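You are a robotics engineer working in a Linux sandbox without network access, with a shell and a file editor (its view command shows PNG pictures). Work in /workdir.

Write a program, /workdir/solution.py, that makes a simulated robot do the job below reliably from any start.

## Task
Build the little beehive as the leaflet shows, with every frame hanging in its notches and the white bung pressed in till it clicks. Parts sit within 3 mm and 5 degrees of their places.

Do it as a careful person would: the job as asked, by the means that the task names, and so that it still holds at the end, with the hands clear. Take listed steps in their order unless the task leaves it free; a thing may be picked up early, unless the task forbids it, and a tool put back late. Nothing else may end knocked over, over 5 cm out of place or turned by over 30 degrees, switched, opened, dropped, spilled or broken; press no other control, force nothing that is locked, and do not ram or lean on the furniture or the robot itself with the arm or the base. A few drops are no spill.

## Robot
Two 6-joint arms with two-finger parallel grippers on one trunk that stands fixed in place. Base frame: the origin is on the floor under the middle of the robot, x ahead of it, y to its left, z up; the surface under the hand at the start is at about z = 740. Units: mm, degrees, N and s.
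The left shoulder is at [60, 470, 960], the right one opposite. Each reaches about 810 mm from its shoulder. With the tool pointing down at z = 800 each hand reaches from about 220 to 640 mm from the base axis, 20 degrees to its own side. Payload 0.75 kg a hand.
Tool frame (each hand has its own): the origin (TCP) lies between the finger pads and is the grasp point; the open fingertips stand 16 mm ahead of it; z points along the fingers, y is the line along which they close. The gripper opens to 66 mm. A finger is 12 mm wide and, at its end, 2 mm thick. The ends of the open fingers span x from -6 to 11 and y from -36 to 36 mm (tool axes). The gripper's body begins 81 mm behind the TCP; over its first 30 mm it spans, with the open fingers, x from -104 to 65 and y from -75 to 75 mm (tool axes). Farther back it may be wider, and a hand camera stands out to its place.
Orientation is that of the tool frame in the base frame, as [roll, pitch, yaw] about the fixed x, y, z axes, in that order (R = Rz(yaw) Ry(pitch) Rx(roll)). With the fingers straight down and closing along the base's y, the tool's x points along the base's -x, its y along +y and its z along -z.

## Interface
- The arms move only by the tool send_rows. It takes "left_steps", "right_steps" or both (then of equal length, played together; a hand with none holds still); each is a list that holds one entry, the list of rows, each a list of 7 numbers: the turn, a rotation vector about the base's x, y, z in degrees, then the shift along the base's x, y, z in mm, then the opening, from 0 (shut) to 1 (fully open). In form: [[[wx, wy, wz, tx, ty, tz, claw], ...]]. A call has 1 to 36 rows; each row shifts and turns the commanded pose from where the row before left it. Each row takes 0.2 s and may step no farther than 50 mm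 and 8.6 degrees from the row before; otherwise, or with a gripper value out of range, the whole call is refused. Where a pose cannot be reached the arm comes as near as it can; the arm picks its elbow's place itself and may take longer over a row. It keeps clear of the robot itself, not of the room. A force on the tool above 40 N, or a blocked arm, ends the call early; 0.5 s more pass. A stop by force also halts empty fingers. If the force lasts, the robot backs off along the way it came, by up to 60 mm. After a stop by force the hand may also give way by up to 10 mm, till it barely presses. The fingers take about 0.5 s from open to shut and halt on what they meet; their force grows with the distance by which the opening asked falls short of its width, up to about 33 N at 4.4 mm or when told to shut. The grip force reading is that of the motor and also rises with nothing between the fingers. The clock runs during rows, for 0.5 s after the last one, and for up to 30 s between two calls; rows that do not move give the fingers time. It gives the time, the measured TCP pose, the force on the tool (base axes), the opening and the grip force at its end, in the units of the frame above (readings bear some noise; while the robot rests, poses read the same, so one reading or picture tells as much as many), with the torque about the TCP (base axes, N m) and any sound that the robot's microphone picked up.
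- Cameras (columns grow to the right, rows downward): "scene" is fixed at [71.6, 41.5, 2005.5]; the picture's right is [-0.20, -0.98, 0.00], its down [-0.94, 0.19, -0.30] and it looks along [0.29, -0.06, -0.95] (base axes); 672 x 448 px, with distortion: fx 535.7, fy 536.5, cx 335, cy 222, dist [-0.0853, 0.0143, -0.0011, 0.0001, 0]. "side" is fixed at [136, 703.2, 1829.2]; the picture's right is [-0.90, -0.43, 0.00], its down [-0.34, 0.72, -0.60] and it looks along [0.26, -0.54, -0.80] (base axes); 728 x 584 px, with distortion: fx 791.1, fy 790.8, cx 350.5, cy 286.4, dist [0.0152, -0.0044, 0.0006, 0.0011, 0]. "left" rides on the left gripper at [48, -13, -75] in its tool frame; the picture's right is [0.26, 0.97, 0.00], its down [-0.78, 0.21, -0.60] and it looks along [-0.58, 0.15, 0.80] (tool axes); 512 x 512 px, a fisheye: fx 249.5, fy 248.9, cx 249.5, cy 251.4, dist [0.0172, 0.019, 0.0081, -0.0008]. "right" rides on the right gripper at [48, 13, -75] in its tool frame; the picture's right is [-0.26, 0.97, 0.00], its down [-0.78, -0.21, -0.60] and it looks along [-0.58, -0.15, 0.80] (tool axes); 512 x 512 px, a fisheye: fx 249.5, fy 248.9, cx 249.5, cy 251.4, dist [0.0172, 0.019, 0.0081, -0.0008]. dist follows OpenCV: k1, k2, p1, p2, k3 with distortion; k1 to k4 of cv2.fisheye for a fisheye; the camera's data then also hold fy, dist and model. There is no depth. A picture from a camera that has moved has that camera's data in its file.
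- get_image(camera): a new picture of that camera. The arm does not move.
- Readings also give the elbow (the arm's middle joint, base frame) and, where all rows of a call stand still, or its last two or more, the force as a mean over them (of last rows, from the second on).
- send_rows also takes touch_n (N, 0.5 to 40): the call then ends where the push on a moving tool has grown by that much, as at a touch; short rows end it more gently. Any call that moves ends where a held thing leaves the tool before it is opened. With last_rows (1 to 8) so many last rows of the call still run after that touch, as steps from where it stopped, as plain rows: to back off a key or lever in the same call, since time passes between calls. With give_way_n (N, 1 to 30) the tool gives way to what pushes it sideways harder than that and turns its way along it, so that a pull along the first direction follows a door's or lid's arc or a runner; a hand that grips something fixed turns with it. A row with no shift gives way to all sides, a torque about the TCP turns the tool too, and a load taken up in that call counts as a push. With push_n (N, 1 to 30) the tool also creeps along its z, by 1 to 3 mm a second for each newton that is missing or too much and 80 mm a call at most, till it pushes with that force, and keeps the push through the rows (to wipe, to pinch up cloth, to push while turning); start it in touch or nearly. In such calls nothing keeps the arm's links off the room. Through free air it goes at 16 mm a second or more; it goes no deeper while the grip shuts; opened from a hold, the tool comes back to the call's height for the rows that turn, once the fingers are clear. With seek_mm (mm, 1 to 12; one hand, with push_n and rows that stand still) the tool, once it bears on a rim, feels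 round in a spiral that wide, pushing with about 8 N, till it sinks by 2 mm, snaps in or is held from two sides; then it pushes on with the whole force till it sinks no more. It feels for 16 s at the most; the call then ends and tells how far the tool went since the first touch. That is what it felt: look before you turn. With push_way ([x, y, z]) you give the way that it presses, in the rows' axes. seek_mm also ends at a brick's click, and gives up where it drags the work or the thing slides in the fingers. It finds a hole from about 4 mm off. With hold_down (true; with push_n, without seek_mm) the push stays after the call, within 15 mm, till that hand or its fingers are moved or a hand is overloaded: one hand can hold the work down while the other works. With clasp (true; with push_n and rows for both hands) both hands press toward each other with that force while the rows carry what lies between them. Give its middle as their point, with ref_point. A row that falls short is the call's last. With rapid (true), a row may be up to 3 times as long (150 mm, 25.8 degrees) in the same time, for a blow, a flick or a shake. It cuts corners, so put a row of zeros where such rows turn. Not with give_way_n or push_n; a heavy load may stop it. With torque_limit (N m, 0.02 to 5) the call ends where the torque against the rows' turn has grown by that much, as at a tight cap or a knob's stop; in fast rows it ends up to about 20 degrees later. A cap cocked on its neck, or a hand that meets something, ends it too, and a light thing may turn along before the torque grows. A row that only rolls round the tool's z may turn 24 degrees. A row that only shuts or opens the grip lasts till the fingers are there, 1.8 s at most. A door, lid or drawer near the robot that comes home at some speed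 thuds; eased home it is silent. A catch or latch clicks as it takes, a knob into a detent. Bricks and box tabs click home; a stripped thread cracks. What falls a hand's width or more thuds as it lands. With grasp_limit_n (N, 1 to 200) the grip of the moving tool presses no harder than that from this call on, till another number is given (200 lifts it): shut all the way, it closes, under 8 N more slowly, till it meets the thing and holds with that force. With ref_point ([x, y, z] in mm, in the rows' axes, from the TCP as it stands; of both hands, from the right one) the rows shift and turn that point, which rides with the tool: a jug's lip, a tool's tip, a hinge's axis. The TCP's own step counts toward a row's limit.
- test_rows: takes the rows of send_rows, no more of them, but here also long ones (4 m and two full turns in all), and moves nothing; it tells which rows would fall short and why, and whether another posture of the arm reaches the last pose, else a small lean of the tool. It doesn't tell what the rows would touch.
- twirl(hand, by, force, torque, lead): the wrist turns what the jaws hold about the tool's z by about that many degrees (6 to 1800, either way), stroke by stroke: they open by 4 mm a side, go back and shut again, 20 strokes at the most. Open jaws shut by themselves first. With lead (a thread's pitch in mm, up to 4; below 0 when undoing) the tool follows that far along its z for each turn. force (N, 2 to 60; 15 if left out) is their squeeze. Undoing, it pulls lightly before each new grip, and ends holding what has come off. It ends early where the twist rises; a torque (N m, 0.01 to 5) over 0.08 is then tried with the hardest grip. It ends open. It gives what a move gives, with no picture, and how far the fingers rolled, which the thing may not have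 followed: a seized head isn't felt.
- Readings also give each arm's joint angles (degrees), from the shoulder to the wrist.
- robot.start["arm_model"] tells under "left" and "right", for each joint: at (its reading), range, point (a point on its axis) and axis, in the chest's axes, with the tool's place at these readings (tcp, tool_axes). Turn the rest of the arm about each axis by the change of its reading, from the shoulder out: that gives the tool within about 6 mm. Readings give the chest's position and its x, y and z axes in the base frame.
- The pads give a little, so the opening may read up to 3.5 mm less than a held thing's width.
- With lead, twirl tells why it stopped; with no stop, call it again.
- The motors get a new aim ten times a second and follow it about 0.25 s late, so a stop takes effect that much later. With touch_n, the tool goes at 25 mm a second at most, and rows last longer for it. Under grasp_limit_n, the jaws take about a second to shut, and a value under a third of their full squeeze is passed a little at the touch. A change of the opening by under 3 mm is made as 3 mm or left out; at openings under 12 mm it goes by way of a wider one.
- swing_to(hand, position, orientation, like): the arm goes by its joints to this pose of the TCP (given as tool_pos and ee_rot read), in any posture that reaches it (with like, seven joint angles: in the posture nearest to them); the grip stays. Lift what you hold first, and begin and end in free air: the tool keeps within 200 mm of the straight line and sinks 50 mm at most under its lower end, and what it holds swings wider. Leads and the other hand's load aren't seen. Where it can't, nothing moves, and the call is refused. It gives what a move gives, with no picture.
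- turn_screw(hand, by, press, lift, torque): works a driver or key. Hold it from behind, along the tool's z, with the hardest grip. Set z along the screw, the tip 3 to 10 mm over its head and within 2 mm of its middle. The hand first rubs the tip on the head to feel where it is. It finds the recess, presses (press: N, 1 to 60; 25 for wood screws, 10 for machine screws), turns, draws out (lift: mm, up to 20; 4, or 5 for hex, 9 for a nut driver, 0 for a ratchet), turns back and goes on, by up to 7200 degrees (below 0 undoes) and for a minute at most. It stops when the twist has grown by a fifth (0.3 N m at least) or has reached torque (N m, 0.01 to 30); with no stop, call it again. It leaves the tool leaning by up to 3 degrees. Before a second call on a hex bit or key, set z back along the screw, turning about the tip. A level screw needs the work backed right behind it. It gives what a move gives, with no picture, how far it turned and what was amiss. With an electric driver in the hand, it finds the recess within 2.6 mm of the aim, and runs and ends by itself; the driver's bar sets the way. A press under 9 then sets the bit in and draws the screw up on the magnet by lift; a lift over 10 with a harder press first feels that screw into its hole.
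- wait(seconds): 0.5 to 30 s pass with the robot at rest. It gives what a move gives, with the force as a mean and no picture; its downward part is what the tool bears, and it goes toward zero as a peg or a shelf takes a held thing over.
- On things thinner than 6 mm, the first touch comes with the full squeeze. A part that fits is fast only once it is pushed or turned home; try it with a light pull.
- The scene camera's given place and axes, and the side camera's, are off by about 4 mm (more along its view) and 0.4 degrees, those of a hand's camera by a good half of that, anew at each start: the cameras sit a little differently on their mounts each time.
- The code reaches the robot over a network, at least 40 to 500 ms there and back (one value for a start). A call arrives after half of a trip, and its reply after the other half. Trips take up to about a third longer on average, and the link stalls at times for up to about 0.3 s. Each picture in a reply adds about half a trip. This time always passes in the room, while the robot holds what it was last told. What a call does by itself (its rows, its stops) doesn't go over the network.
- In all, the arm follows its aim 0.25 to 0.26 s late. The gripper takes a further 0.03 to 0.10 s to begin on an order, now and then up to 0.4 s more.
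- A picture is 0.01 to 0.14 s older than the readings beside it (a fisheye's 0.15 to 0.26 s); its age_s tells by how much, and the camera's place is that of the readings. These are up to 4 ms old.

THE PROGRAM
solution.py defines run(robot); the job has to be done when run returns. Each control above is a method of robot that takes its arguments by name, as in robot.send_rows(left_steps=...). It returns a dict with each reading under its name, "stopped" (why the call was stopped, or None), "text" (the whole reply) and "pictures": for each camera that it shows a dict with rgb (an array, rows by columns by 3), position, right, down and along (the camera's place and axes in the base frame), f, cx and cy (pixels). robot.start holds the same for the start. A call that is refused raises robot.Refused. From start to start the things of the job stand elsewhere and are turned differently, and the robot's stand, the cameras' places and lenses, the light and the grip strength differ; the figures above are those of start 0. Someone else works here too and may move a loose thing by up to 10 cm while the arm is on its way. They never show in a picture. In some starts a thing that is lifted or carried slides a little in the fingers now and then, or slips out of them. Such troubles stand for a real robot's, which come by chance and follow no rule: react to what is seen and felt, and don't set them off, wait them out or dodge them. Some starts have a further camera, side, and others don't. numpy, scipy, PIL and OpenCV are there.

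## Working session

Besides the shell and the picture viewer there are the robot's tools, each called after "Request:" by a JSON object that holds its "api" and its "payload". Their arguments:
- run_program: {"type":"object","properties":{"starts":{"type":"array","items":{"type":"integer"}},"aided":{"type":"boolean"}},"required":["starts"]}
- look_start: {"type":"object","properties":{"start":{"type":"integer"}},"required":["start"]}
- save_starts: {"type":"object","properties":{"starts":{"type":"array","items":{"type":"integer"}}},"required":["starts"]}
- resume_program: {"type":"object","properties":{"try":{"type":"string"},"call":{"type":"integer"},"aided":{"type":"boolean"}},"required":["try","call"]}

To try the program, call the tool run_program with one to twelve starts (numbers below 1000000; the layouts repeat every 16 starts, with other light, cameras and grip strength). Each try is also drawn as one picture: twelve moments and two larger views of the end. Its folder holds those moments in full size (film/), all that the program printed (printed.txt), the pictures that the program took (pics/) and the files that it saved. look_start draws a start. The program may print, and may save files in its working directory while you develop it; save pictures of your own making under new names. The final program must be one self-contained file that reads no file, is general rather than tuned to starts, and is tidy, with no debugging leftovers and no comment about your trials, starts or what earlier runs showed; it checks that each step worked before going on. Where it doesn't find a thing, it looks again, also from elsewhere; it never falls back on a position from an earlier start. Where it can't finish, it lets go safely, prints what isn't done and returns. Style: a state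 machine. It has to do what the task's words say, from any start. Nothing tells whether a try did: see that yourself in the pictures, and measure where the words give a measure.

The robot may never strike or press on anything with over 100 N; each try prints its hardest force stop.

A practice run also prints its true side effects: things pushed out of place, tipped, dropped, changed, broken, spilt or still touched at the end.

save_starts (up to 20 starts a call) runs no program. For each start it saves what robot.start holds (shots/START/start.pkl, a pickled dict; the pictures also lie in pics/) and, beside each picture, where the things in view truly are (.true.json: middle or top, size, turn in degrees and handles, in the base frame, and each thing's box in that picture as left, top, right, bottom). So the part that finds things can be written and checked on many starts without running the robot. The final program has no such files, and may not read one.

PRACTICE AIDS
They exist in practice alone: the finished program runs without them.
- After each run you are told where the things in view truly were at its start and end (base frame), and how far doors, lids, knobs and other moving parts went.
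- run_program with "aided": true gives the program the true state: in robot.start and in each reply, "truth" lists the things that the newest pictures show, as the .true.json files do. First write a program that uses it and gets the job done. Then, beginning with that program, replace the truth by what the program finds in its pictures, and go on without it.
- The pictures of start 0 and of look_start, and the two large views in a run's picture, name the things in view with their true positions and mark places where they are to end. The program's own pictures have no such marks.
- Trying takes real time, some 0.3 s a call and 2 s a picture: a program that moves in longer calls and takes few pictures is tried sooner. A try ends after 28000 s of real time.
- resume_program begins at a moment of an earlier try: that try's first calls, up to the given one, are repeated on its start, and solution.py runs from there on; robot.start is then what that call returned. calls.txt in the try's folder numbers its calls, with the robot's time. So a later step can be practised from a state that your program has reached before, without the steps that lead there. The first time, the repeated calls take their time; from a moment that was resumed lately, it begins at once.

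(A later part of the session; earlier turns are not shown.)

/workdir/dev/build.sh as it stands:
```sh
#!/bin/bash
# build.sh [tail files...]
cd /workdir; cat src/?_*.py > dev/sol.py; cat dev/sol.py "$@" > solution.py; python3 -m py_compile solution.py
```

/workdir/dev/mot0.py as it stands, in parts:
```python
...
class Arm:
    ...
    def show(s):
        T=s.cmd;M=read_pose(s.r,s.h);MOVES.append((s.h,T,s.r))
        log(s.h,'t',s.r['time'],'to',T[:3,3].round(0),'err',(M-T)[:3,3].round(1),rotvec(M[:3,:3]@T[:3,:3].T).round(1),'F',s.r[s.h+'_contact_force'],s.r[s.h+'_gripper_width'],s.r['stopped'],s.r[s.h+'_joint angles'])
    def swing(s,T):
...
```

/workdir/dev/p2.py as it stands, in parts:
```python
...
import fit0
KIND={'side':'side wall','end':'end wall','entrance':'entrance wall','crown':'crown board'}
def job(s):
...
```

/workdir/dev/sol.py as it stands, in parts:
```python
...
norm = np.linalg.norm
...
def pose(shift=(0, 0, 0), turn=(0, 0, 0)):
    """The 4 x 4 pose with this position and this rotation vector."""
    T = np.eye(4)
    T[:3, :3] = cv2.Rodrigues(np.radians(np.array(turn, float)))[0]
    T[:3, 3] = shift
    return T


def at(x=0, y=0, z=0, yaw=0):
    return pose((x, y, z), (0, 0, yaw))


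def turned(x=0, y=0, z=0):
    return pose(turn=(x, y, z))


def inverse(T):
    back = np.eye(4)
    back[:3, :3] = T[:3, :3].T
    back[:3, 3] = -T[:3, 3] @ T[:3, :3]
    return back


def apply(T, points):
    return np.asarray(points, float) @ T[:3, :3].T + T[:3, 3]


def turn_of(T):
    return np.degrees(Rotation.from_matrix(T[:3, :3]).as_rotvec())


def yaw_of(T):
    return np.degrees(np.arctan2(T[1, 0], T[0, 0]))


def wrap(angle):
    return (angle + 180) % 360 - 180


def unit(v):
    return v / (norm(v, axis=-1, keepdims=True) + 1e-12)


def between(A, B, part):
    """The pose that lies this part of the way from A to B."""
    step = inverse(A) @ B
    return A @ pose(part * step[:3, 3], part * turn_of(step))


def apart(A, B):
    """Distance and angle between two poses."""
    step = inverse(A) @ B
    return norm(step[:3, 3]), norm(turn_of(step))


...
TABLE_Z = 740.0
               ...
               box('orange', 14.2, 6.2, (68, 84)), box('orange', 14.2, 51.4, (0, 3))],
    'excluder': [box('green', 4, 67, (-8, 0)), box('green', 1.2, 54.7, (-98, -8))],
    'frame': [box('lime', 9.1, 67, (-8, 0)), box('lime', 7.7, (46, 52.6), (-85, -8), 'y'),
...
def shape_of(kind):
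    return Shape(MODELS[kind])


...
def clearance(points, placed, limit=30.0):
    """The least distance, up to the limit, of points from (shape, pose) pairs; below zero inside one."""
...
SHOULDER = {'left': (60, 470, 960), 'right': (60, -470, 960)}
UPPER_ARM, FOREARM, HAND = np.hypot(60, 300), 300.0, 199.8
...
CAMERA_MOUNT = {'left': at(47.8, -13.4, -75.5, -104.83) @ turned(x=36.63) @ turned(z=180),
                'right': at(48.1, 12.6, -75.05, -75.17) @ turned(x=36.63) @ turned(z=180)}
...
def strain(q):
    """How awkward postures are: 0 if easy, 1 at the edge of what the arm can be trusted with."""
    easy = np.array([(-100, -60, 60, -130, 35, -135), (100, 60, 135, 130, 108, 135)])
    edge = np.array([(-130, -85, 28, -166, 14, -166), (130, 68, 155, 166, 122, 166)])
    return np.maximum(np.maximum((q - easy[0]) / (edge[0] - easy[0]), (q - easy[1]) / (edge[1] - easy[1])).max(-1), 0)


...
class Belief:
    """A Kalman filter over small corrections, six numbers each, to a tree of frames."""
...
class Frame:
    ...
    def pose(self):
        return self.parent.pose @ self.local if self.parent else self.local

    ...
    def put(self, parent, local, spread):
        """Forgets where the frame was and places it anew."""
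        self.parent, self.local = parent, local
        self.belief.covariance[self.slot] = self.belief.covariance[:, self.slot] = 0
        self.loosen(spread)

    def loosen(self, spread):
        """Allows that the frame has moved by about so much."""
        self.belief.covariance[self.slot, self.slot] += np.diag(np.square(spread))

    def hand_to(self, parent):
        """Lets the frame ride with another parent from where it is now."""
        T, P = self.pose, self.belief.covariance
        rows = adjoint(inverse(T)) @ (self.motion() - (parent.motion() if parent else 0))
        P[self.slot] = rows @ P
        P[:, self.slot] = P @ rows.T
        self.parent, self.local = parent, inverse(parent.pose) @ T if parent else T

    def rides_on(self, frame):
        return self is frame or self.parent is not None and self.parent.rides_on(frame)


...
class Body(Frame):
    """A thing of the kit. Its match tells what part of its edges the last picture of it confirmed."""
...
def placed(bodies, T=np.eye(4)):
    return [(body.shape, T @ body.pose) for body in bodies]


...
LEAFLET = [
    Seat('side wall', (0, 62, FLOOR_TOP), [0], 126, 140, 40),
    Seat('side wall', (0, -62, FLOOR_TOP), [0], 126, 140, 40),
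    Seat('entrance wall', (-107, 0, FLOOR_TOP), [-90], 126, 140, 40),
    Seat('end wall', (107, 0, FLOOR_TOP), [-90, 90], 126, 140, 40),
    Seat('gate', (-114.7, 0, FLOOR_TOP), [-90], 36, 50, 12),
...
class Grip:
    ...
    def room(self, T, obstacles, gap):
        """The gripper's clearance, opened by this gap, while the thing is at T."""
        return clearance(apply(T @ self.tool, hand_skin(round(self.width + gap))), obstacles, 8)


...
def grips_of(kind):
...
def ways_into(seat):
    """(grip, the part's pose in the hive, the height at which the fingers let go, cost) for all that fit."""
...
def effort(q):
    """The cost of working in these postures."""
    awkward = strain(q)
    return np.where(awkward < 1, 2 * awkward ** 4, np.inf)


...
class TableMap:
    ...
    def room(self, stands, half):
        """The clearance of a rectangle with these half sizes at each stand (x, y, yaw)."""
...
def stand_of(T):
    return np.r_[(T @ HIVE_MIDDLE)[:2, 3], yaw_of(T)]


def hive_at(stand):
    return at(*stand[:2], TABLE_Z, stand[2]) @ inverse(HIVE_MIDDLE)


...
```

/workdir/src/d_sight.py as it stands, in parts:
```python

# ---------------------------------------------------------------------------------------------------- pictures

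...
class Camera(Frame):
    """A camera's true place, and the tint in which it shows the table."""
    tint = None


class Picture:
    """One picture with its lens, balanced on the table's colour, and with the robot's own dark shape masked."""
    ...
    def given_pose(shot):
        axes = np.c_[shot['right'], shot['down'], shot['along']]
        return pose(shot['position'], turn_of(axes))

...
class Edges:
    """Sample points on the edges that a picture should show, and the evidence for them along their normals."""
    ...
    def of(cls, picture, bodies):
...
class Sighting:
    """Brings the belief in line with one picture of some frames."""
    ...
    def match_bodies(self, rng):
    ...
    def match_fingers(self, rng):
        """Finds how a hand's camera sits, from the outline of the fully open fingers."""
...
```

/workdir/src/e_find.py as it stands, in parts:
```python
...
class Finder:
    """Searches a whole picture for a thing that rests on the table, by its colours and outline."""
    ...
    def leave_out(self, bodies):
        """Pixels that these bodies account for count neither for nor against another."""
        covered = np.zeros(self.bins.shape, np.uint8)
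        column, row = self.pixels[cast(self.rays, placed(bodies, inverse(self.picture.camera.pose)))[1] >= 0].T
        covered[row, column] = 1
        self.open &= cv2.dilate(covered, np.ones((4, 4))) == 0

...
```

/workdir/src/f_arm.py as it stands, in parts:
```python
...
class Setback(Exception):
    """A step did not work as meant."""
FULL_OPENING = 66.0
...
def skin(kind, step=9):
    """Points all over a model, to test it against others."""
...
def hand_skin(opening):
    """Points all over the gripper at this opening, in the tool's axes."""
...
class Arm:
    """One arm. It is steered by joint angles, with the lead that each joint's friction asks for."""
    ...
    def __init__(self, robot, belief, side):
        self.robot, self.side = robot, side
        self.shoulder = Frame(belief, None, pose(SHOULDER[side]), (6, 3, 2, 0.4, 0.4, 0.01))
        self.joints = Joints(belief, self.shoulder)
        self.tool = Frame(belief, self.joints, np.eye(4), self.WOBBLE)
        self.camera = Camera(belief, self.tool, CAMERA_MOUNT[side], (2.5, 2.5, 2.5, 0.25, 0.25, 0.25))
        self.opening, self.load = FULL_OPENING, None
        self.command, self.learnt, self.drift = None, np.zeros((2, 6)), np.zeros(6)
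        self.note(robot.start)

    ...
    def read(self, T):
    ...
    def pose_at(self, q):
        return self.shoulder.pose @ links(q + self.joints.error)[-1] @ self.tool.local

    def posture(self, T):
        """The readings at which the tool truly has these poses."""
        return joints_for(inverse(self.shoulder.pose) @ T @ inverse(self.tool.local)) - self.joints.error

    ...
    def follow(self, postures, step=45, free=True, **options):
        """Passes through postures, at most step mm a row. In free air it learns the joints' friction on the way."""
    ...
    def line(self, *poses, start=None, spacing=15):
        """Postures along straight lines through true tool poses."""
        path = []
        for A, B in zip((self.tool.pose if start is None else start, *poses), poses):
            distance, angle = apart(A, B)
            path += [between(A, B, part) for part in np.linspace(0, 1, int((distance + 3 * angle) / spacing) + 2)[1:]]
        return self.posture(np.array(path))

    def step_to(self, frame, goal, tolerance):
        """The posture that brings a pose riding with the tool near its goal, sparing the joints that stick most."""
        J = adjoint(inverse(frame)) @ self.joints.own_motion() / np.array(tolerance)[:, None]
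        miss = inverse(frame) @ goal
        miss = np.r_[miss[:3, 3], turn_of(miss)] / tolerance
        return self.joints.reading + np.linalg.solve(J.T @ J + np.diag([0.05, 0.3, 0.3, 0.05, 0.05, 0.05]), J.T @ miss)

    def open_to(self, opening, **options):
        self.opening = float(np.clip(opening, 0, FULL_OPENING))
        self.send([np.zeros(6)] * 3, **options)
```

View /workdir/dev/a.png

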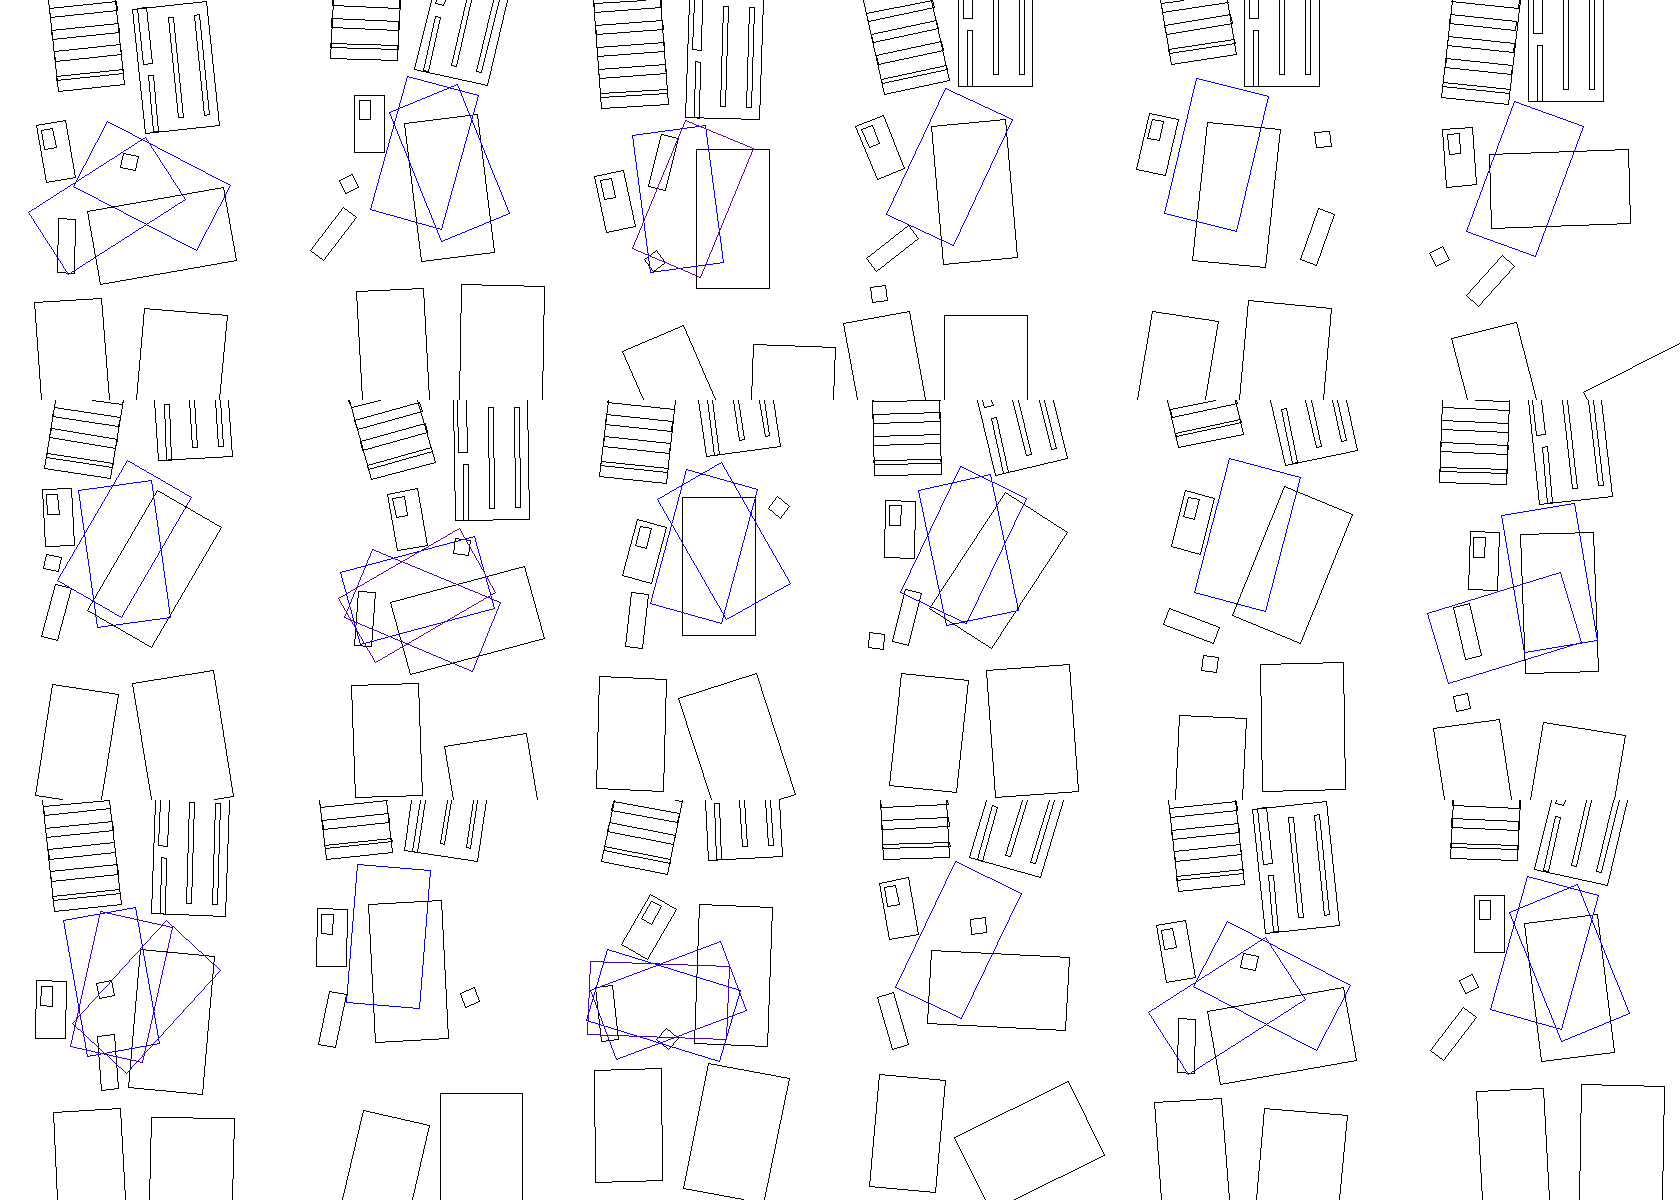

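```bash
cd /workdir/src; cat > i_bench.py <<'E'


# ---------------------------------------------------------------------------------------------------- the workbench

# Things that stand on the table, the plainest to see first, with the parts that they hold at the outset.
STANDS = {
    'leaflet': [], 'roof': [],
    'rack': [('side wall', at(0, 0, 8)), ('side wall', at(0, 52, 8)), ('end wall', at(68, -52, 8)),
             ('entrance wall', at(-68, -52, 8))],
    'cradle': [('frame', at(x, 0, 110.3)) for x in (44, 0, -44, -88)] + [('excluder', at(88, 0, 110.3))],
    'crown board': [], 'feeder': [], 'floor': [], 'block': [('gate', at(-27.5, 0, 4))], 'bung': [],
}
ON_TABLE = np.array([1, 1, 0.03, 0.02, 0.02, 0.7])
IN_STAND = (0.7, 0.7, 0.3, 1.0, 0.5, 0.4)
IN_SEAT = (0.6, 0.6, 0.3, 0.4, 0.4, 0.4)


def rest_pose(kind):
    return at(z=TABLE_Z + 2) @ turned(y=-60) if kind == 'leaflet' else at(z=TABLE_Z)


class Bench:
    """The robot, what it believes about the table, and its ways of looking and of getting about."""

    def __init__(self, robot):
        self.robot, self.belief, self.rng = robot, Belief(), np.random.default_rng(0)
        self.arms = [Arm(robot, self.belief, side) for side in SHOULDER]
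        self.fixed_cameras = [name for name in ('scene', 'side') if name in robot.start['pictures']]
        self.cameras = {arm.side: arm.camera for arm in self.arms}
        for name in self.fixed_cameras:
            given = Picture.given_pose(robot.start['pictures'][name])
            self.cameras[name] = Camera(self.belief, None, given, (4, 4, 7, 0.35, 0.35, 0.35))
        self.bodies = []
        for kind, parts in STANDS.items():
            stand = Body(self.belief, kind)
            self.bodies += [stand] + [Body(self.belief, part, stand, T, IN_STAND) for part, T in parts]
        self.hive = self.body('floor')

    def body(self, kind):
        return next(body for body in self.bodies if body.kind == kind)

    def other(self, arm):
        return self.arms[arm is self.arms[0]]

    def group(self, root):
        return [body for body in self.bodies if body.rides_on(root)]

    def besides(self, *roots):
        return [body for body in self.bodies if body.found and not any(map(body.rides_on, roots))]

    # ------------------------------------------------------------------------------------------------ looking

    def picture(self, name):
        shot = self.robot.get_image(camera=name)['pictures'][name]
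        for arm in self.arms:
            if arm.side == name:
                arm.read(Picture.given_pose(shot) @ inverse(CAMERA_MOUNT[name]))
        return Picture(shot, self.cameras[name])

    def match(self, picture):
        Sighting(picture, self.besides()).match_bodies(self.rng)
        dev_match(self, picture)  # DEV

    def look(self, arm):
        picture = self.picture(arm.side)
        if not arm.camera.checked and arm.width > FULL_OPENING - 0.5:
            arm.camera.checked = Sighting(picture, [arm.tool]).match_fingers(self.rng)
        self.match(picture)
        return picture

    def find(self, picture, roots):
        """Searches a picture for things that stand on the table."""
        finder = Finder(picture, self.rng)
        finder.leave_out(self.besides(*roots))
        for root in roots:
            rest = rest_pose(root.kind)
            results = finder.find(placed(self.group(root), rest @ inverse(root.pose)))
            results = dev_find(root, results)  # DEV
            if results and results[0][0] > 0.4:
                root.put(None, results[0][1] @ rest, 5 * ON_TABLE)
                finder.leave_out(self.group(root))
                for body in self.group(root):
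                    body.found = True
        self.match(picture)

    def view_of(self, arm, spot, keep_from=(), side=None):
        """A tool pose from which the arm's camera sees a spot well, if it can from a side (a level direction)."""
        toward = spot[:2] - arm.shoulder.pose[:2, 3]
        bearing = np.degrees(np.arctan2(toward[1], toward[0]))
        views = []
        for swing, tilt, distance in itertools.product(range(-75, 76, 15), (15, 30, 42, 54), range(150, 420, 30)):
            T = at(yaw=bearing + swing) @ turned(y=180 - tilt)
            T[:3, 3] = spot - apply(T, CAMERA_MOUNT[arm.side][:3, 3] + distance * unit(np.array([-0.2, 0, 1])))
            askew = 0 if side is None else 1 + unit(T[:2, 2]) @ side[:2]
            views.append((distance / 100 + abs(tilt - 45) / 40 + askew + 0.5 * effort(arm.posture(T)), T))
        hands = [(shape_of('hand'), T) for T in (self.other(arm).tool.pose, *keep_from)]
        things = placed(self.besides(arm.tool))
        for cost, T in sorted(views, key=lambda view: view[0]):
            points = apply(T, hand_skin(FULL_OPENING))
            if cost < np.inf and clearance(points, things, 40) >= 40 and clearance(points, hands, 55) >= 55:
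                return T
        raise Setback(f'the {arm.side} hand finds no place to look from')

    # ------------------------------------------------------------------------------------------------ getting about

    def route(self, arm, goal, start=None):
        """Postures that lift the hand and its load, cross over everything and come down on the goal; else None."""
        start = arm.tool.pose if start is None else start
        points = hand_skin(round(max(arm.opening, arm.width)))[::2]
        if arm.load:
            points = np.vstack([points, apply(arm.load.local, skin(arm.load.kind, 20))])
        things, hand = placed(self.besides(arm.tool)), [(shape_of('hand'), self.other(arm).tool.pose)]
        for height in (30, 135, 165, 205, 250):
            A, B = (arm.within_reach(at(z=max(0, TABLE_Z + height - apply(T, points)[:, 2].min())) @ T) for T in (start, goal))
            for crossing in arm.crossings(A, B):
                path = np.vstack([arm.line(A, start=start, spacing=35), crossing, arm.line(goal, start=B, spacing=30)])
                if (strain(path).max() < max(1.15, strain(path[0]) + 0.1) and abs(np.diff(path, axis=0)).max() < 25
                        and all(clearance(apply(arm.pose_at(q), points), things + hand, 18) >= 18 for q in crossing)):
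                    return path
        return None

    def travel(self, arm, goal):
        path = self.route(arm, goal)
        if path is None and not self.other(arm).load and not self.is_parked(self.other(arm)):
            self.park(self.other(arm))
            path = self.route(arm, goal)
        if path is None:
            raise Setback(f'the {arm.side} hand finds no free way')
        arm.follow(path)

    def is_parked(self, arm):
        return abs(arm.joints.reading - arm.parked).max() < 6

    def park(self, arm):
        if not self.is_parked(arm):
            path = self.route(arm, arm.pose_at(arm.parked))
            if path is None:
                raise Setback(f'the {arm.side} hand finds no free way out')
            arm.follow(path)

    def inspect(self, arm, spot, **options):
        view = self.view_of(arm, spot, **options)
        arm.opening = FULL_OPENING
        self.travel(arm, view)
        return self.look(arm)
E
python3 - <<'E'
s=open('f_arm.py').read()
s=s.replace('''        self.opening, self.load = FULL_OPENING, None
''','''        self.opening, self.load = FULL_OPENING, None
        self.parked = np.array([20 if side == 'left' else -20, -15, 100, 0, 75, 0])
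''')
s=s.replace('''    def step_to(self''','''    def within_reach(self, T):
        """The pose, drawn level toward the shoulder if it is too far."""
        wrist = apply(T, (0, 0, -HAND)) - self.shoulder.pose[:3, 3]
        excess = norm(wrist[:2]) - np.sqrt(max(597 ** 2 - wrist[2] ** 2, 0))
        return at(*-max(excess, 0) * unit(wrist[:2])) @ T

    def crossings(self, A, B):
        """Two ways from pose A to pose B: one that keeps a load upright, and one straight through the joints."""
        first, last = self.posture(A), self.posture(B)
        change = abs(last - first)
        parts = np.linspace(0, 1, int(max(norm(change[:3] / (4.2, 4.2, 6.5)), norm(change[3:]) / 8)) + 2)
        straight = first + parts[:, None] * (last - first)
        headings = [wrap(yaw_of(T @ turned(z=90)) - 90 - q[0]) + q[0] for T, q in ((A, first), (B, last))]
        upright = []
        for part, q in zip(parts, straight):
            T = turned(z=np.interp(part, (0, 1), headings)) @ between(turned(z=-headings[0]) @ A, turned(z=-headings[1]) @ B, part)
            T[:3, 3] = apply(self.pose_at(q), (0, 0, -HAND)) + HAND * T[:3, 2]
            upright.append(T)
        return self.posture(np.array(upright)), straight

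    def step_to(self''')
open('f_arm.py','w').write(s)
s=open('d_sight.py').read()
s=s.replace("    tint = None\n","    tint, checked = None, False\n")
open('d_sight.py','w').write(s)
E
cd ../dev; cat > tail.py <<'E'

# ---- development aids
import pickle,time,os,traceback
LOG=open('log.txt','w');REC=[None]
np.set_printoptions(suppress=True,linewidth=200,precision=1,floatmode='fixed')
def log(*a): print('%d t%.0f'%(REC[0].n,REC[0].t),*[round(float(x),2) if isinstance(x,(float,np.floating)) else x for x in a],file=LOG,flush=True)
TRUE={'hive floor':('floor',(-20,0,69)),'notched side wall':('side wall',(0,0,50)),'end wall':('end wall',(0,0,50)),'entrance wall':('entrance wall',(0,-4,50)),'wax frame':('frame',(0,0,-42.5)),'queen excluder':('excluder',(0,0,-49)),'candy feeder':('feeder',(0,0,42)),'entrance gate':('gate',(0,-10,26)),'crown board':('crown board',(0,0,11)),'hive roof':('roof',(0,0,28)),'feed hole bung':('bung',(0,0,10)),'small parts block':('block',(0,0,13)),'slotted board':('rack',(0,0,10)),'frame cradle':('cradle',(0,0,51))}
class Rec:
    def __init__(s,robot):
        s.robot=robot;s.start=robot.start;s.Refused=robot.Refused;s.n=0;s.t=0;s.truth=robot.start.get('truth');s.f=open('rec.pkl','wb');pickle.dump(('start',{},robot.start),s.f);REC[0]=s
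    def __getattr__(s,name):
        def call(**kw):
            try: r=getattr(s.robot,name)(**kw)
            except s.Refused as e:
                log('REFUSED',name,e);pickle.dump((name,kw,str(e)),s.f);s.n+=1;raise
            s.n+=1;s.t=r.get('time',s.t);s.truth=r.get('truth',s.truth);pickle.dump((name,kw,r),s.f);s.f.flush()
            odd={k:v for k,v in r.items() if v and not k.startswith(('left_','right_','chest')) and k not in ('time','text','truth','pictures')}
            if odd: log('   >>',odd)
            return r
        return call
def true_poses(kind):
    return [(at(*t['centre'],t['yaw'])@pose(-np.array(TRUE[t['name']][1])),t) for t in REC[0].truth or [] if TRUE.get(t['name'],[0])[0]==kind]
def dev_true(body):
    c=true_poses(body.kind);h=true_poses('floor')
    if not c or not h: return ''
    T,t=min(c,key=lambda v:norm((v[0]-body.pose)[:3,3]))
    if body.kind=='floor': return f"TRUE {t['centre']} {t['yaw']} tilt {t['tilt']}"
    T=inverse(h[0][0])@T;return f"TRUE in hive {T[:3,3]} yaw {yaw_of(T):.0f} tilt {t['tilt']}"
def tw(T): return np.r_[T[:3,3],turn_of(T)]
def dev_find(root,results):
    c=true_poses(root.kind) or [(T@inverse(L),t) for k,L in STANDS.get(root.kind,[])[-1:] for T,t in true_poses(k)]
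    if c and results:
        d=tw(inverse(c[0][0])@results[0][1]@rest_pose(root.kind));d[5]=0 if root.kind=='bung' else wrap(2*d[5])/2 if root.kind in('roof','feeder') else d[5]
        if norm(d[:2])>28 or abs(d[5])>14:
            log('BADFIND',root.kind,[round(float(r[0]),2) for r in results],d);return [(1,c[0][0]@at(z=-TABLE_Z))]
    return results
def dev_match(bench,picture):
    name=[k for k,v in bench.cameras.items() if v is picture.camera][0]
    log('  look',name,' '.join(f'{b.kind[:3]}{b.match:.1f}'.replace('0.','.') for b in bench.besides() if b.match is not None))
    E=Edges.of(picture,bench.besides());im=cv2.resize(np.uint8(np.clip(np.exp(picture.logs)-25,0,255))[:,:,::-1],None,fx=2,fy=2,interpolation=cv2.INTER_CUBIC)
    for p,t in zip(E.pixel*2+.5,E.along): cv2.line(im,np.int32((p-t)*16).tolist(),np.int32((p+t)*16).tolist(),(255,0,255),1,cv2.LINE_AA,4)
    cv2.imwrite(f'ov{REC[0].n:04d}.jpg',im,[1,92])
def run(robot):
    try: main(Rec(robot))
    except Exception: log(traceback.format_exc())
    log('END cpu',time.process_time())
E
cat > e6.py <<'E'
def show(a,goal,tag):
    r=a.reply;log(tag,a.side,'miss',(a.tool.pose-goal)[:3,3],turn_of(a.tool.pose@inverse(goal)),'F',r[a.side+'_contact_force'],'w',a.width,r[a.side+'_gripper_force'],'q',a.joints.reading)
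def settle(a,goal,n=2,tol=1.2):
    for i in range(n):
        if apart(a.tool.pose,goal)[0]>tol: a.follow(a.line(goal));show(a,goal,' settle')
def grab(B,a,part,g):
    G=lambda z:at(z=z)@part.pose@g.tool
    a.opening=FULL_OPENING;T=a.within_reach(G(60));B.travel(a,T);show(a,T,'pre');B.look(a)
    a.opening=g.width+24;a.follow(a.line(G(38)));show(a,G(38),'near');a.follow(a.line(G(0),spacing=10));show(a,G(0),'at');settle(a,G(0));B.look(a);settle(a,G(0));a.open_to(0);show(a,G(0),'shut')
def main(robot):
    B=Bench(robot);L,R=B.arms;H=B.hive
    for a in B.arms:
        a.swing(a.parked);log('fingers',Sighting(Picture(robot.start['pictures'][a.side],a.camera),[a.tool]).match_fingers(B.rng),tw(a.camera.local@inverse(CAMERA_MOUNT[a.side])))
    B.find(B.picture('scene'),[b for b in B.bodies if b.parent is None]);B.match(B.picture('side'))
    for a,ks in ((L,('cradle','rack','floor')),(R,('crown board','floor'))):
        for k in ks: B.inspect(a,apply(B.body(k).pose,(0,0,60)));log(a.joints.error,a.shoulder.pose[:3,3])
        B.park(a)
    log('hive',stand_of(H.pose),dev_true(H))
    s0=stand_of(H.pose);s1=min([((477,-13),(447,57,-84)),((453,-60),(423,10,-84)),((537,-11),(477,29,-78)),((529,-8),(469,22,-82))],key=lambda v:norm(v[0]-s0[:2]))[1]
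    path=[hive_at(s) for s in np.linspace(s0,s1,16)];ob=placed(B.besides(H))
    c,a,g=min(((effort(a.posture(np.array(path)@g.tool)).max()+g.cost+99*(min(g.room(T,ob,24) for T in path[::5])<4),a,g) for a in B.arms for g in grips_of('floor')),key=lambda v:v[0]);log('drag',c,a.side,g.tilt,tw(g.tool))
    grab(B,a,H,g);H.hand_to(a.tool);H.loosen((2,2,1,1,1,2));B.look(a);log('in hand',tw(g.tool@H.local),dev_true(H))
    for i in range(1,16,5):
        a.follow(a.line(*[T@g.tool for T in path[i:i+5]]),free=False);show(a,path[i+4]@g.tool,'drag');H.loosen((6,6,2,1.5,1.5,4));B.look(a);log('in hand',tw(g.tool@H.local),stand_of(H.pose),dev_true(H))
    a.open_to(g.width+20);H.put(None,hive_at(stand_of(H.pose)),ON_TABLE*3);a.follow(a.line(a.within_reach(at(z=50)@a.tool.pose)));a.open_to(66);B.look(a);log('hive',stand_of(H.pose),dev_true(H))
    if a is R: B.park(R)
    seat=LEAFLET[1];W=B.body('side wall');ob=placed(B.besides(W))
    c,g,T,sl=min(((c+max(effort(L.posture(H.pose@at(z=z)@T@g.tool)) for z in (sl,140))+.5*effort(L.posture(W.pose@g.tool))+99*(g.room(W.pose,ob,24)<2),g,T,sl) for g,T,sl,c in ways_into(seat)),key=lambda v:v[0]);log('wall',c,g.tilt,g.tool[:3,3],sl)
    grab(B,L,W,g);W.parent.loosen(ON_TABLE);W.hand_to(L.tool);L.load=W;W.loosen((1.5,)*6);B.look(L);log('in hand',tw(g.tool@W.local))
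    L.follow(L.line(L.within_reach(at(z=40)@L.tool.pose)));W.loosen((1.5,)*6);B.look(L);log('in hand',tw(g.tool@W.local),L.width,L.reply['left_contact_force'])
    S=lambda z:H.pose@at(z=z)@T
    B.travel(L,S(145)@inverse(W.local));W.loosen((1,)*6);B.look(L);log('in hand',tw(g.tool@W.local))
    B.inspect(R,apply(S(126),(30,0,0)),keep_from=[S(z)@g.tool for z in (0,70)])
    def rep(tag):
        log(tag,'pred',tw(inverse(S(126))@W.pose),'F',L.reply['left_contact_force']);W.loosen((.5,)*6);H.loosen(ON_TABLE*.5)
        for a in B.arms: B.look(a)
        log(tag,'seen',tw(inverse(S(126))@W.pose),'hand',tw(g.tool@W.local),stand_of(H.pose),dev_true(W))
    rep('hover');tol=(.3,.3,.6,1.5,.4,.2)
    for k,off in enumerate(((0,2),(0,-1.3),(2,0),(0,0),(0,0),(0,0))):
        for i in range(3): L.follow([L.step_to(W.pose,S(129)@at(*off),tol)]);log('  servo',tw(inverse(S(126))@W.pose))
        rep('over');L.follow(np.linspace(L.joints.reading,L.step_to(W.pose,S(121)@at(*off),tol),4)[1:],free=False);rep('DOWN')
        if k>2 and (inverse(S(126))@W.pose)[2,3]<-3: break
    else: return
    for z in (90,50,sl+1): L.follow(L.line(S(z)@inverse(W.local),spacing=8),free=False);rep('z%d'%z)
    L.open_to(18);W.put(H,T,(1,1,3,1,1,1));L.load=None;L.follow(L.line(at(z=60)@L.tool.pose));rep('end')
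E
./build.sh dev/tail.py dev/e6.py
```

```text
(no output)
```

Request:
{"api": "run_program", "payload": {"starts": [13,4,9,6], "aided": true}}

```text
start 13: the program ran to its end; ended at 128 s after 93 calls; force stops 0; side effects: none; picture: runs/009_start13/film.png
truly, at the start (base frame, mm): hive floor middle [477.0, -13.0, 809.0], turned -87.0 degrees; notched side wall middle [559.0, 341.0, 798.0], turned -98.0 degrees; notched side wall middle [611.0, 334.0, 798.0], turned -98.0 degrees; end wall middle [498.0, 282.0, 798.0], turned -98.0 degrees; entrance wall middle [514.0, 417.0, 798.0], turned -98.0 degrees; wax frame middle [358.0, 418.0, 808.0], turned -84.0 degrees; wax frame middle [363.0, 374.0, 808.0], turned -84.0 degrees; wax frame middle [367.0, 331.0, 808.0], turned -84.0 degrees; wax frame middle [372.0, 287.0, 808.0], turned -84.0 degrees; queen excluder middle [377.0, 243.0, 802.0], turned -84.0 degrees; candy feeder middle [325.0, -109.0, 782.0], turned 168.0 degrees; entrance gate middle [314.0, 82.0, 770.0], turned -91.0 degrees; crown board middle [428.0, -415.0, 751.0], turned -103.0 degrees; hive roof middle [623.0, -385.0, 768.0], turned 90.0 degrees; feed hole bung middle [600.0, -65.0, 750.0], turned 21.0 degrees; frame cradle middle [367.0, 331.0, 791.0], turned -84.0 degrees
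truly, at the end (base frame, mm): hive floor middle [442.0, 51.0, 809.0], turned -84.0 degrees; notched side wall middle [385.0, 10.0, 858.0], turned -85.0 degrees; notched side wall middle [610.0, 334.0, 798.0], turned -98.0 degrees; end wall middle [497.0, 282.0, 798.0], turned -98.0 degrees; entrance wall middle [513.0, 417.0, 798.0], turned -98.0 degrees; wax frame middle [358.0, 418.0, 808.0], turned -84.0 degrees; wax frame middle [363.0, 374.0, 808.0], turned -84.0 degrees; wax frame middle [367.0, 331.0, 808.0], turned -84.0 degrees; wax frame middle [372.0, 287.0, 808.0], turned -84.0 degrees; queen excluder middle [377.0, 243.0, 802.0], turned -84.0 degrees; candy feeder middle [325.0, -109.0, 782.0], turned 168.0 degrees; entrance gate middle [314.0, 82.0, 770.0], turned -91.0 degrees; crown board middle [428.0, -415.0, 751.0], turned -103.0 degrees; hive roof middle [623.0, -385.0, 768.0], turned 90.0 degrees; feed hole bung middle [600.0, -65.0, 750.0], turned 21.0 degrees; small parts block middle [324.0, 55.0, 753.0], turned -91.0 degrees

start 4: the program ran to its end; ended at 162 s after 99 calls; force stops 0; side effects: none; picture: runs/009_start4/film.png
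truly, at the start (base frame, mm): hive floor middle [453.0, -60.0, 809.0], turned -96.0 degrees; notched side wall middle [544.0, 282.0, 798.0], turned -90.0 degrees; notched side wall middle [596.0, 282.0, 798.0], turned -90.0 degrees; end wall middle [492.0, 214.0, 798.0], turned -90.0 degrees; entrance wall middle [488.0, 350.0, 798.0], turned -90.0 degrees; wax frame middle [357.0, 411.0, 808.0], turned -81.0 degrees; wax frame middle [364.0, 368.0, 808.0], turned -81.0 degrees; wax frame middle [370.0, 324.0, 808.0], turned -81.0 degrees; wax frame middle [377.0, 281.0, 808.0], turned -81.0 degrees; queen excluder middle [384.0, 237.0, 802.0], turned -81.0 degrees; candy feeder middle [615.0, -144.0, 782.0], turned -19.0 degrees; entrance gate middle [291.0, 70.0, 770.0], turned -103.0 degrees; crown board middle [333.0, -414.0, 751.0], turned -99.0 degrees; hive roof middle [549.0, -406.0, 768.0], turned -95.0 degrees; feed hole bung middle [626.0, 51.0, 750.0], turned 5.0 degrees; small parts block middle [295.0, 41.0, 753.0], turned -103.0 degrees
truly, at the end (base frame, mm): hive floor middle [419.0, 8.0, 809.0], turned -84.0 degrees; notched side wall middle [359.0, -18.0, 802.0], turned -84.0 degrees; notched side wall middle [596.0, 282.0, 798.0], turned -90.0 degrees; end wall middle [492.0, 214.0, 798.0], turned -90.0 degrees; entrance wall middle [488.0, 350.0, 798.0], turned -90.0 degrees; wax frame middle [357.0, 411.0, 808.0], turned -81.0 degrees; wax frame middle [364.0, 368.0, 808.0], turned -81.0 degrees; wax frame middle [370.0, 324.0, 808.0], turned -81.0 degrees; wax frame middle [377.0, 281.0, 808.0], turned -81.0 degrees; queen excluder middle [384.0, 237.0, 802.0], turned -81.0 degrees; candy feeder middle [615.0, -144.0, 782.0], turned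 -19.0 degrees; entrance gate middle [290.0, 70.0, 769.0], turned -102.0 degrees; crown board middle [333.0, -414.0, 751.0], turned -99.0 degrees; hive roof middle [549.0, -406.0, 768.0], turned -95.0 degrees; feed hole bung middle [626.0, 51.0, 750.0], turned 5.0 degrees; small parts block middle [295.0, 41.0, 753.0], turned -102.0 degrees

start 9: the program ran to its end; ended at 136 s after 97 calls; force stops 0; side effects: none; picture: runs/009_start9/film.png
truly, at the start (base frame, mm): hive floor middle [537.0, -11.0, 809.0], turned -123.0 degrees; notched side wall middle [575.0, 317.0, 798.0], turned -77.0 degrees; notched side wall middle [625.0, 329.0, 798.0], turned -77.0 degrees; end wall middle [540.0, 239.0, 798.0], turned -77.0 degrees; entrance wall middle [505.0, 371.0, 798.0], turned -77.0 degrees; wax frame middle [353.0, 382.0, 808.0], turned -89.0 degrees; wax frame middle [354.0, 338.0, 808.0], turned -89.0 degrees; wax frame middle [354.0, 294.0, 808.0], turned -89.0 degrees; wax frame middle [354.0, 250.0, 808.0], turned -89.0 degrees; queen excluder middle [355.0, 206.0, 802.0], turned -89.0 degrees; candy feeder middle [354.0, -105.0, 782.0], turned -14.0 degrees; entrance gate middle [330.0, 99.0, 770.0], turned -91.0 degrees; crown board middle [398.0, -336.0, 751.0], turned -96.0 degrees; hive roof middle [605.0, -332.0, 768.0], turned -86.0 degrees; feed hole bung middle [293.0, -152.0, 750.0], turned -6.0 degrees; small parts block middle [340.0, 71.0, 753.0], turned -91.0 degrees
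truly, at the end (base frame, mm): hive floor middle [472.0, 18.0, 809.0], turned -81.0 degrees; notched side wall middle [417.0, -27.0, 858.0], turned -82.0 degrees; notched side wall middle [624.0, 329.0, 798.0], turned -77.0 degrees; end wall middle [538.0, 239.0, 798.0], turned -77.0 degrees; entrance wall middle [503.0, 371.0, 798.0], turned -77.0 degrees; wax frame middle [353.0, 382.0, 808.0], turned -89.0 degrees; wax frame middle [354.0, 338.0, 808.0], turned -89.0 degrees; wax frame middle [354.0, 294.0, 808.0], turned -89.0 degrees; wax frame middle [354.0, 250.0, 808.0], turned -89.0 degrees; queen excluder middle [355.0, 206.0, 802.0], turned -89.0 degrees; candy feeder middle [354.0, -105.0, 782.0], turned -14.0 degrees; entrance gate middle [330.0, 99.0, 770.0], turned -91.0 degrees; crown board middle [398.0, -336.0, 751.0], turned -96.0 degrees; hive roof middle [605.0, -332.0, 768.0], turned -86.0 degrees; feed hole bung middle [293.0, -152.0, 750.0], turned -6.0 degrees; small parts block middle [340.0, 71.0, 753.0], turned -91.0 degrees

start 6: the program ran to its end; ended at 136 s after 98 calls; force stops 0; side effects: none; picture: runs/009_start6/film.png
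truly, at the start (base frame, mm): hive floor middle [529.0, -8.0, 809.0], turned -120.0 degrees; notched side wall middle [604.0, 336.0, 798.0], turned -87.0 degrees; notched side wall middle [656.0, 338.0, 798.0], turned -87.0 degrees; end wall middle [556.0, 265.0, 798.0], turned -87.0 degrees; entrance wall middle [544.0, 400.0, 798.0], turned -87.0 degrees; wax frame middle [407.0, 383.0, 808.0], turned -99.0 degrees; wax frame middle [400.0, 340.0, 808.0], turned -99.0 degrees; wax frame middle [393.0, 296.0, 808.0], turned -99.0 degrees; wax frame middle [387.0, 253.0, 808.0], turned -99.0 degrees; queen excluder middle [380.0, 209.0, 802.0], turned -99.0 degrees; candy feeder middle [333.0, -95.0, 782.0], turned 165.0 degrees; entrance gate middle [325.0, 121.0, 770.0], turned -87.0 degrees; crown board middle [374.0, -360.0, 751.0], turned -99.0 degrees; hive roof middle [586.0, -350.0, 768.0], turned -81.0 degrees; feed hole bung middle [325.0, 4.0, 750.0], turned 79.0 degrees; small parts block middle [337.0, 95.0, 753.0], turned -87.0 degrees
truly, at the end (base frame, mm): hive floor middle [471.0, 12.0, 809.0], turned -85.0 degrees; notched side wall middle [411.0, -14.0, 802.0], turned -85.0 degrees; notched side wall middle [656.0, 338.0, 798.0], turned -87.0 degrees; end wall middle [556.0, 265.0, 798.0], turned -87.0 degrees; entrance wall middle [544.0, 400.0, 798.0], turned -87.0 degrees; wax frame middle [407.0, 383.0, 808.0], turned -99.0 degrees; wax frame middle [400.0, 340.0, 808.0], turned -99.0 degrees; wax frame middle [393.0, 296.0, 808.0], turned -99.0 degrees; wax frame middle [387.0, 253.0, 808.0], turned -99.0 degrees; queen excluder middle [380.0, 209.0, 802.0], turned -99.0 degrees; candy feeder middle [333.0, -95.0, 782.0], turned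 165.0 degrees; entrance gate middle [325.0, 121.0, 770.0], turned -87.0 degrees; crown board middle [374.0, -360.0, 751.0], turned -99.0 degrees; hive roof middle [586.0, -350.0, 768.0], turned -81.0 degrees; feed hole bung middle [325.0, 4.0, 750.0], turned 79.0 degrees; small parts block middle [337.0, 95.0, 753.0], turned -87.0 degrees
```

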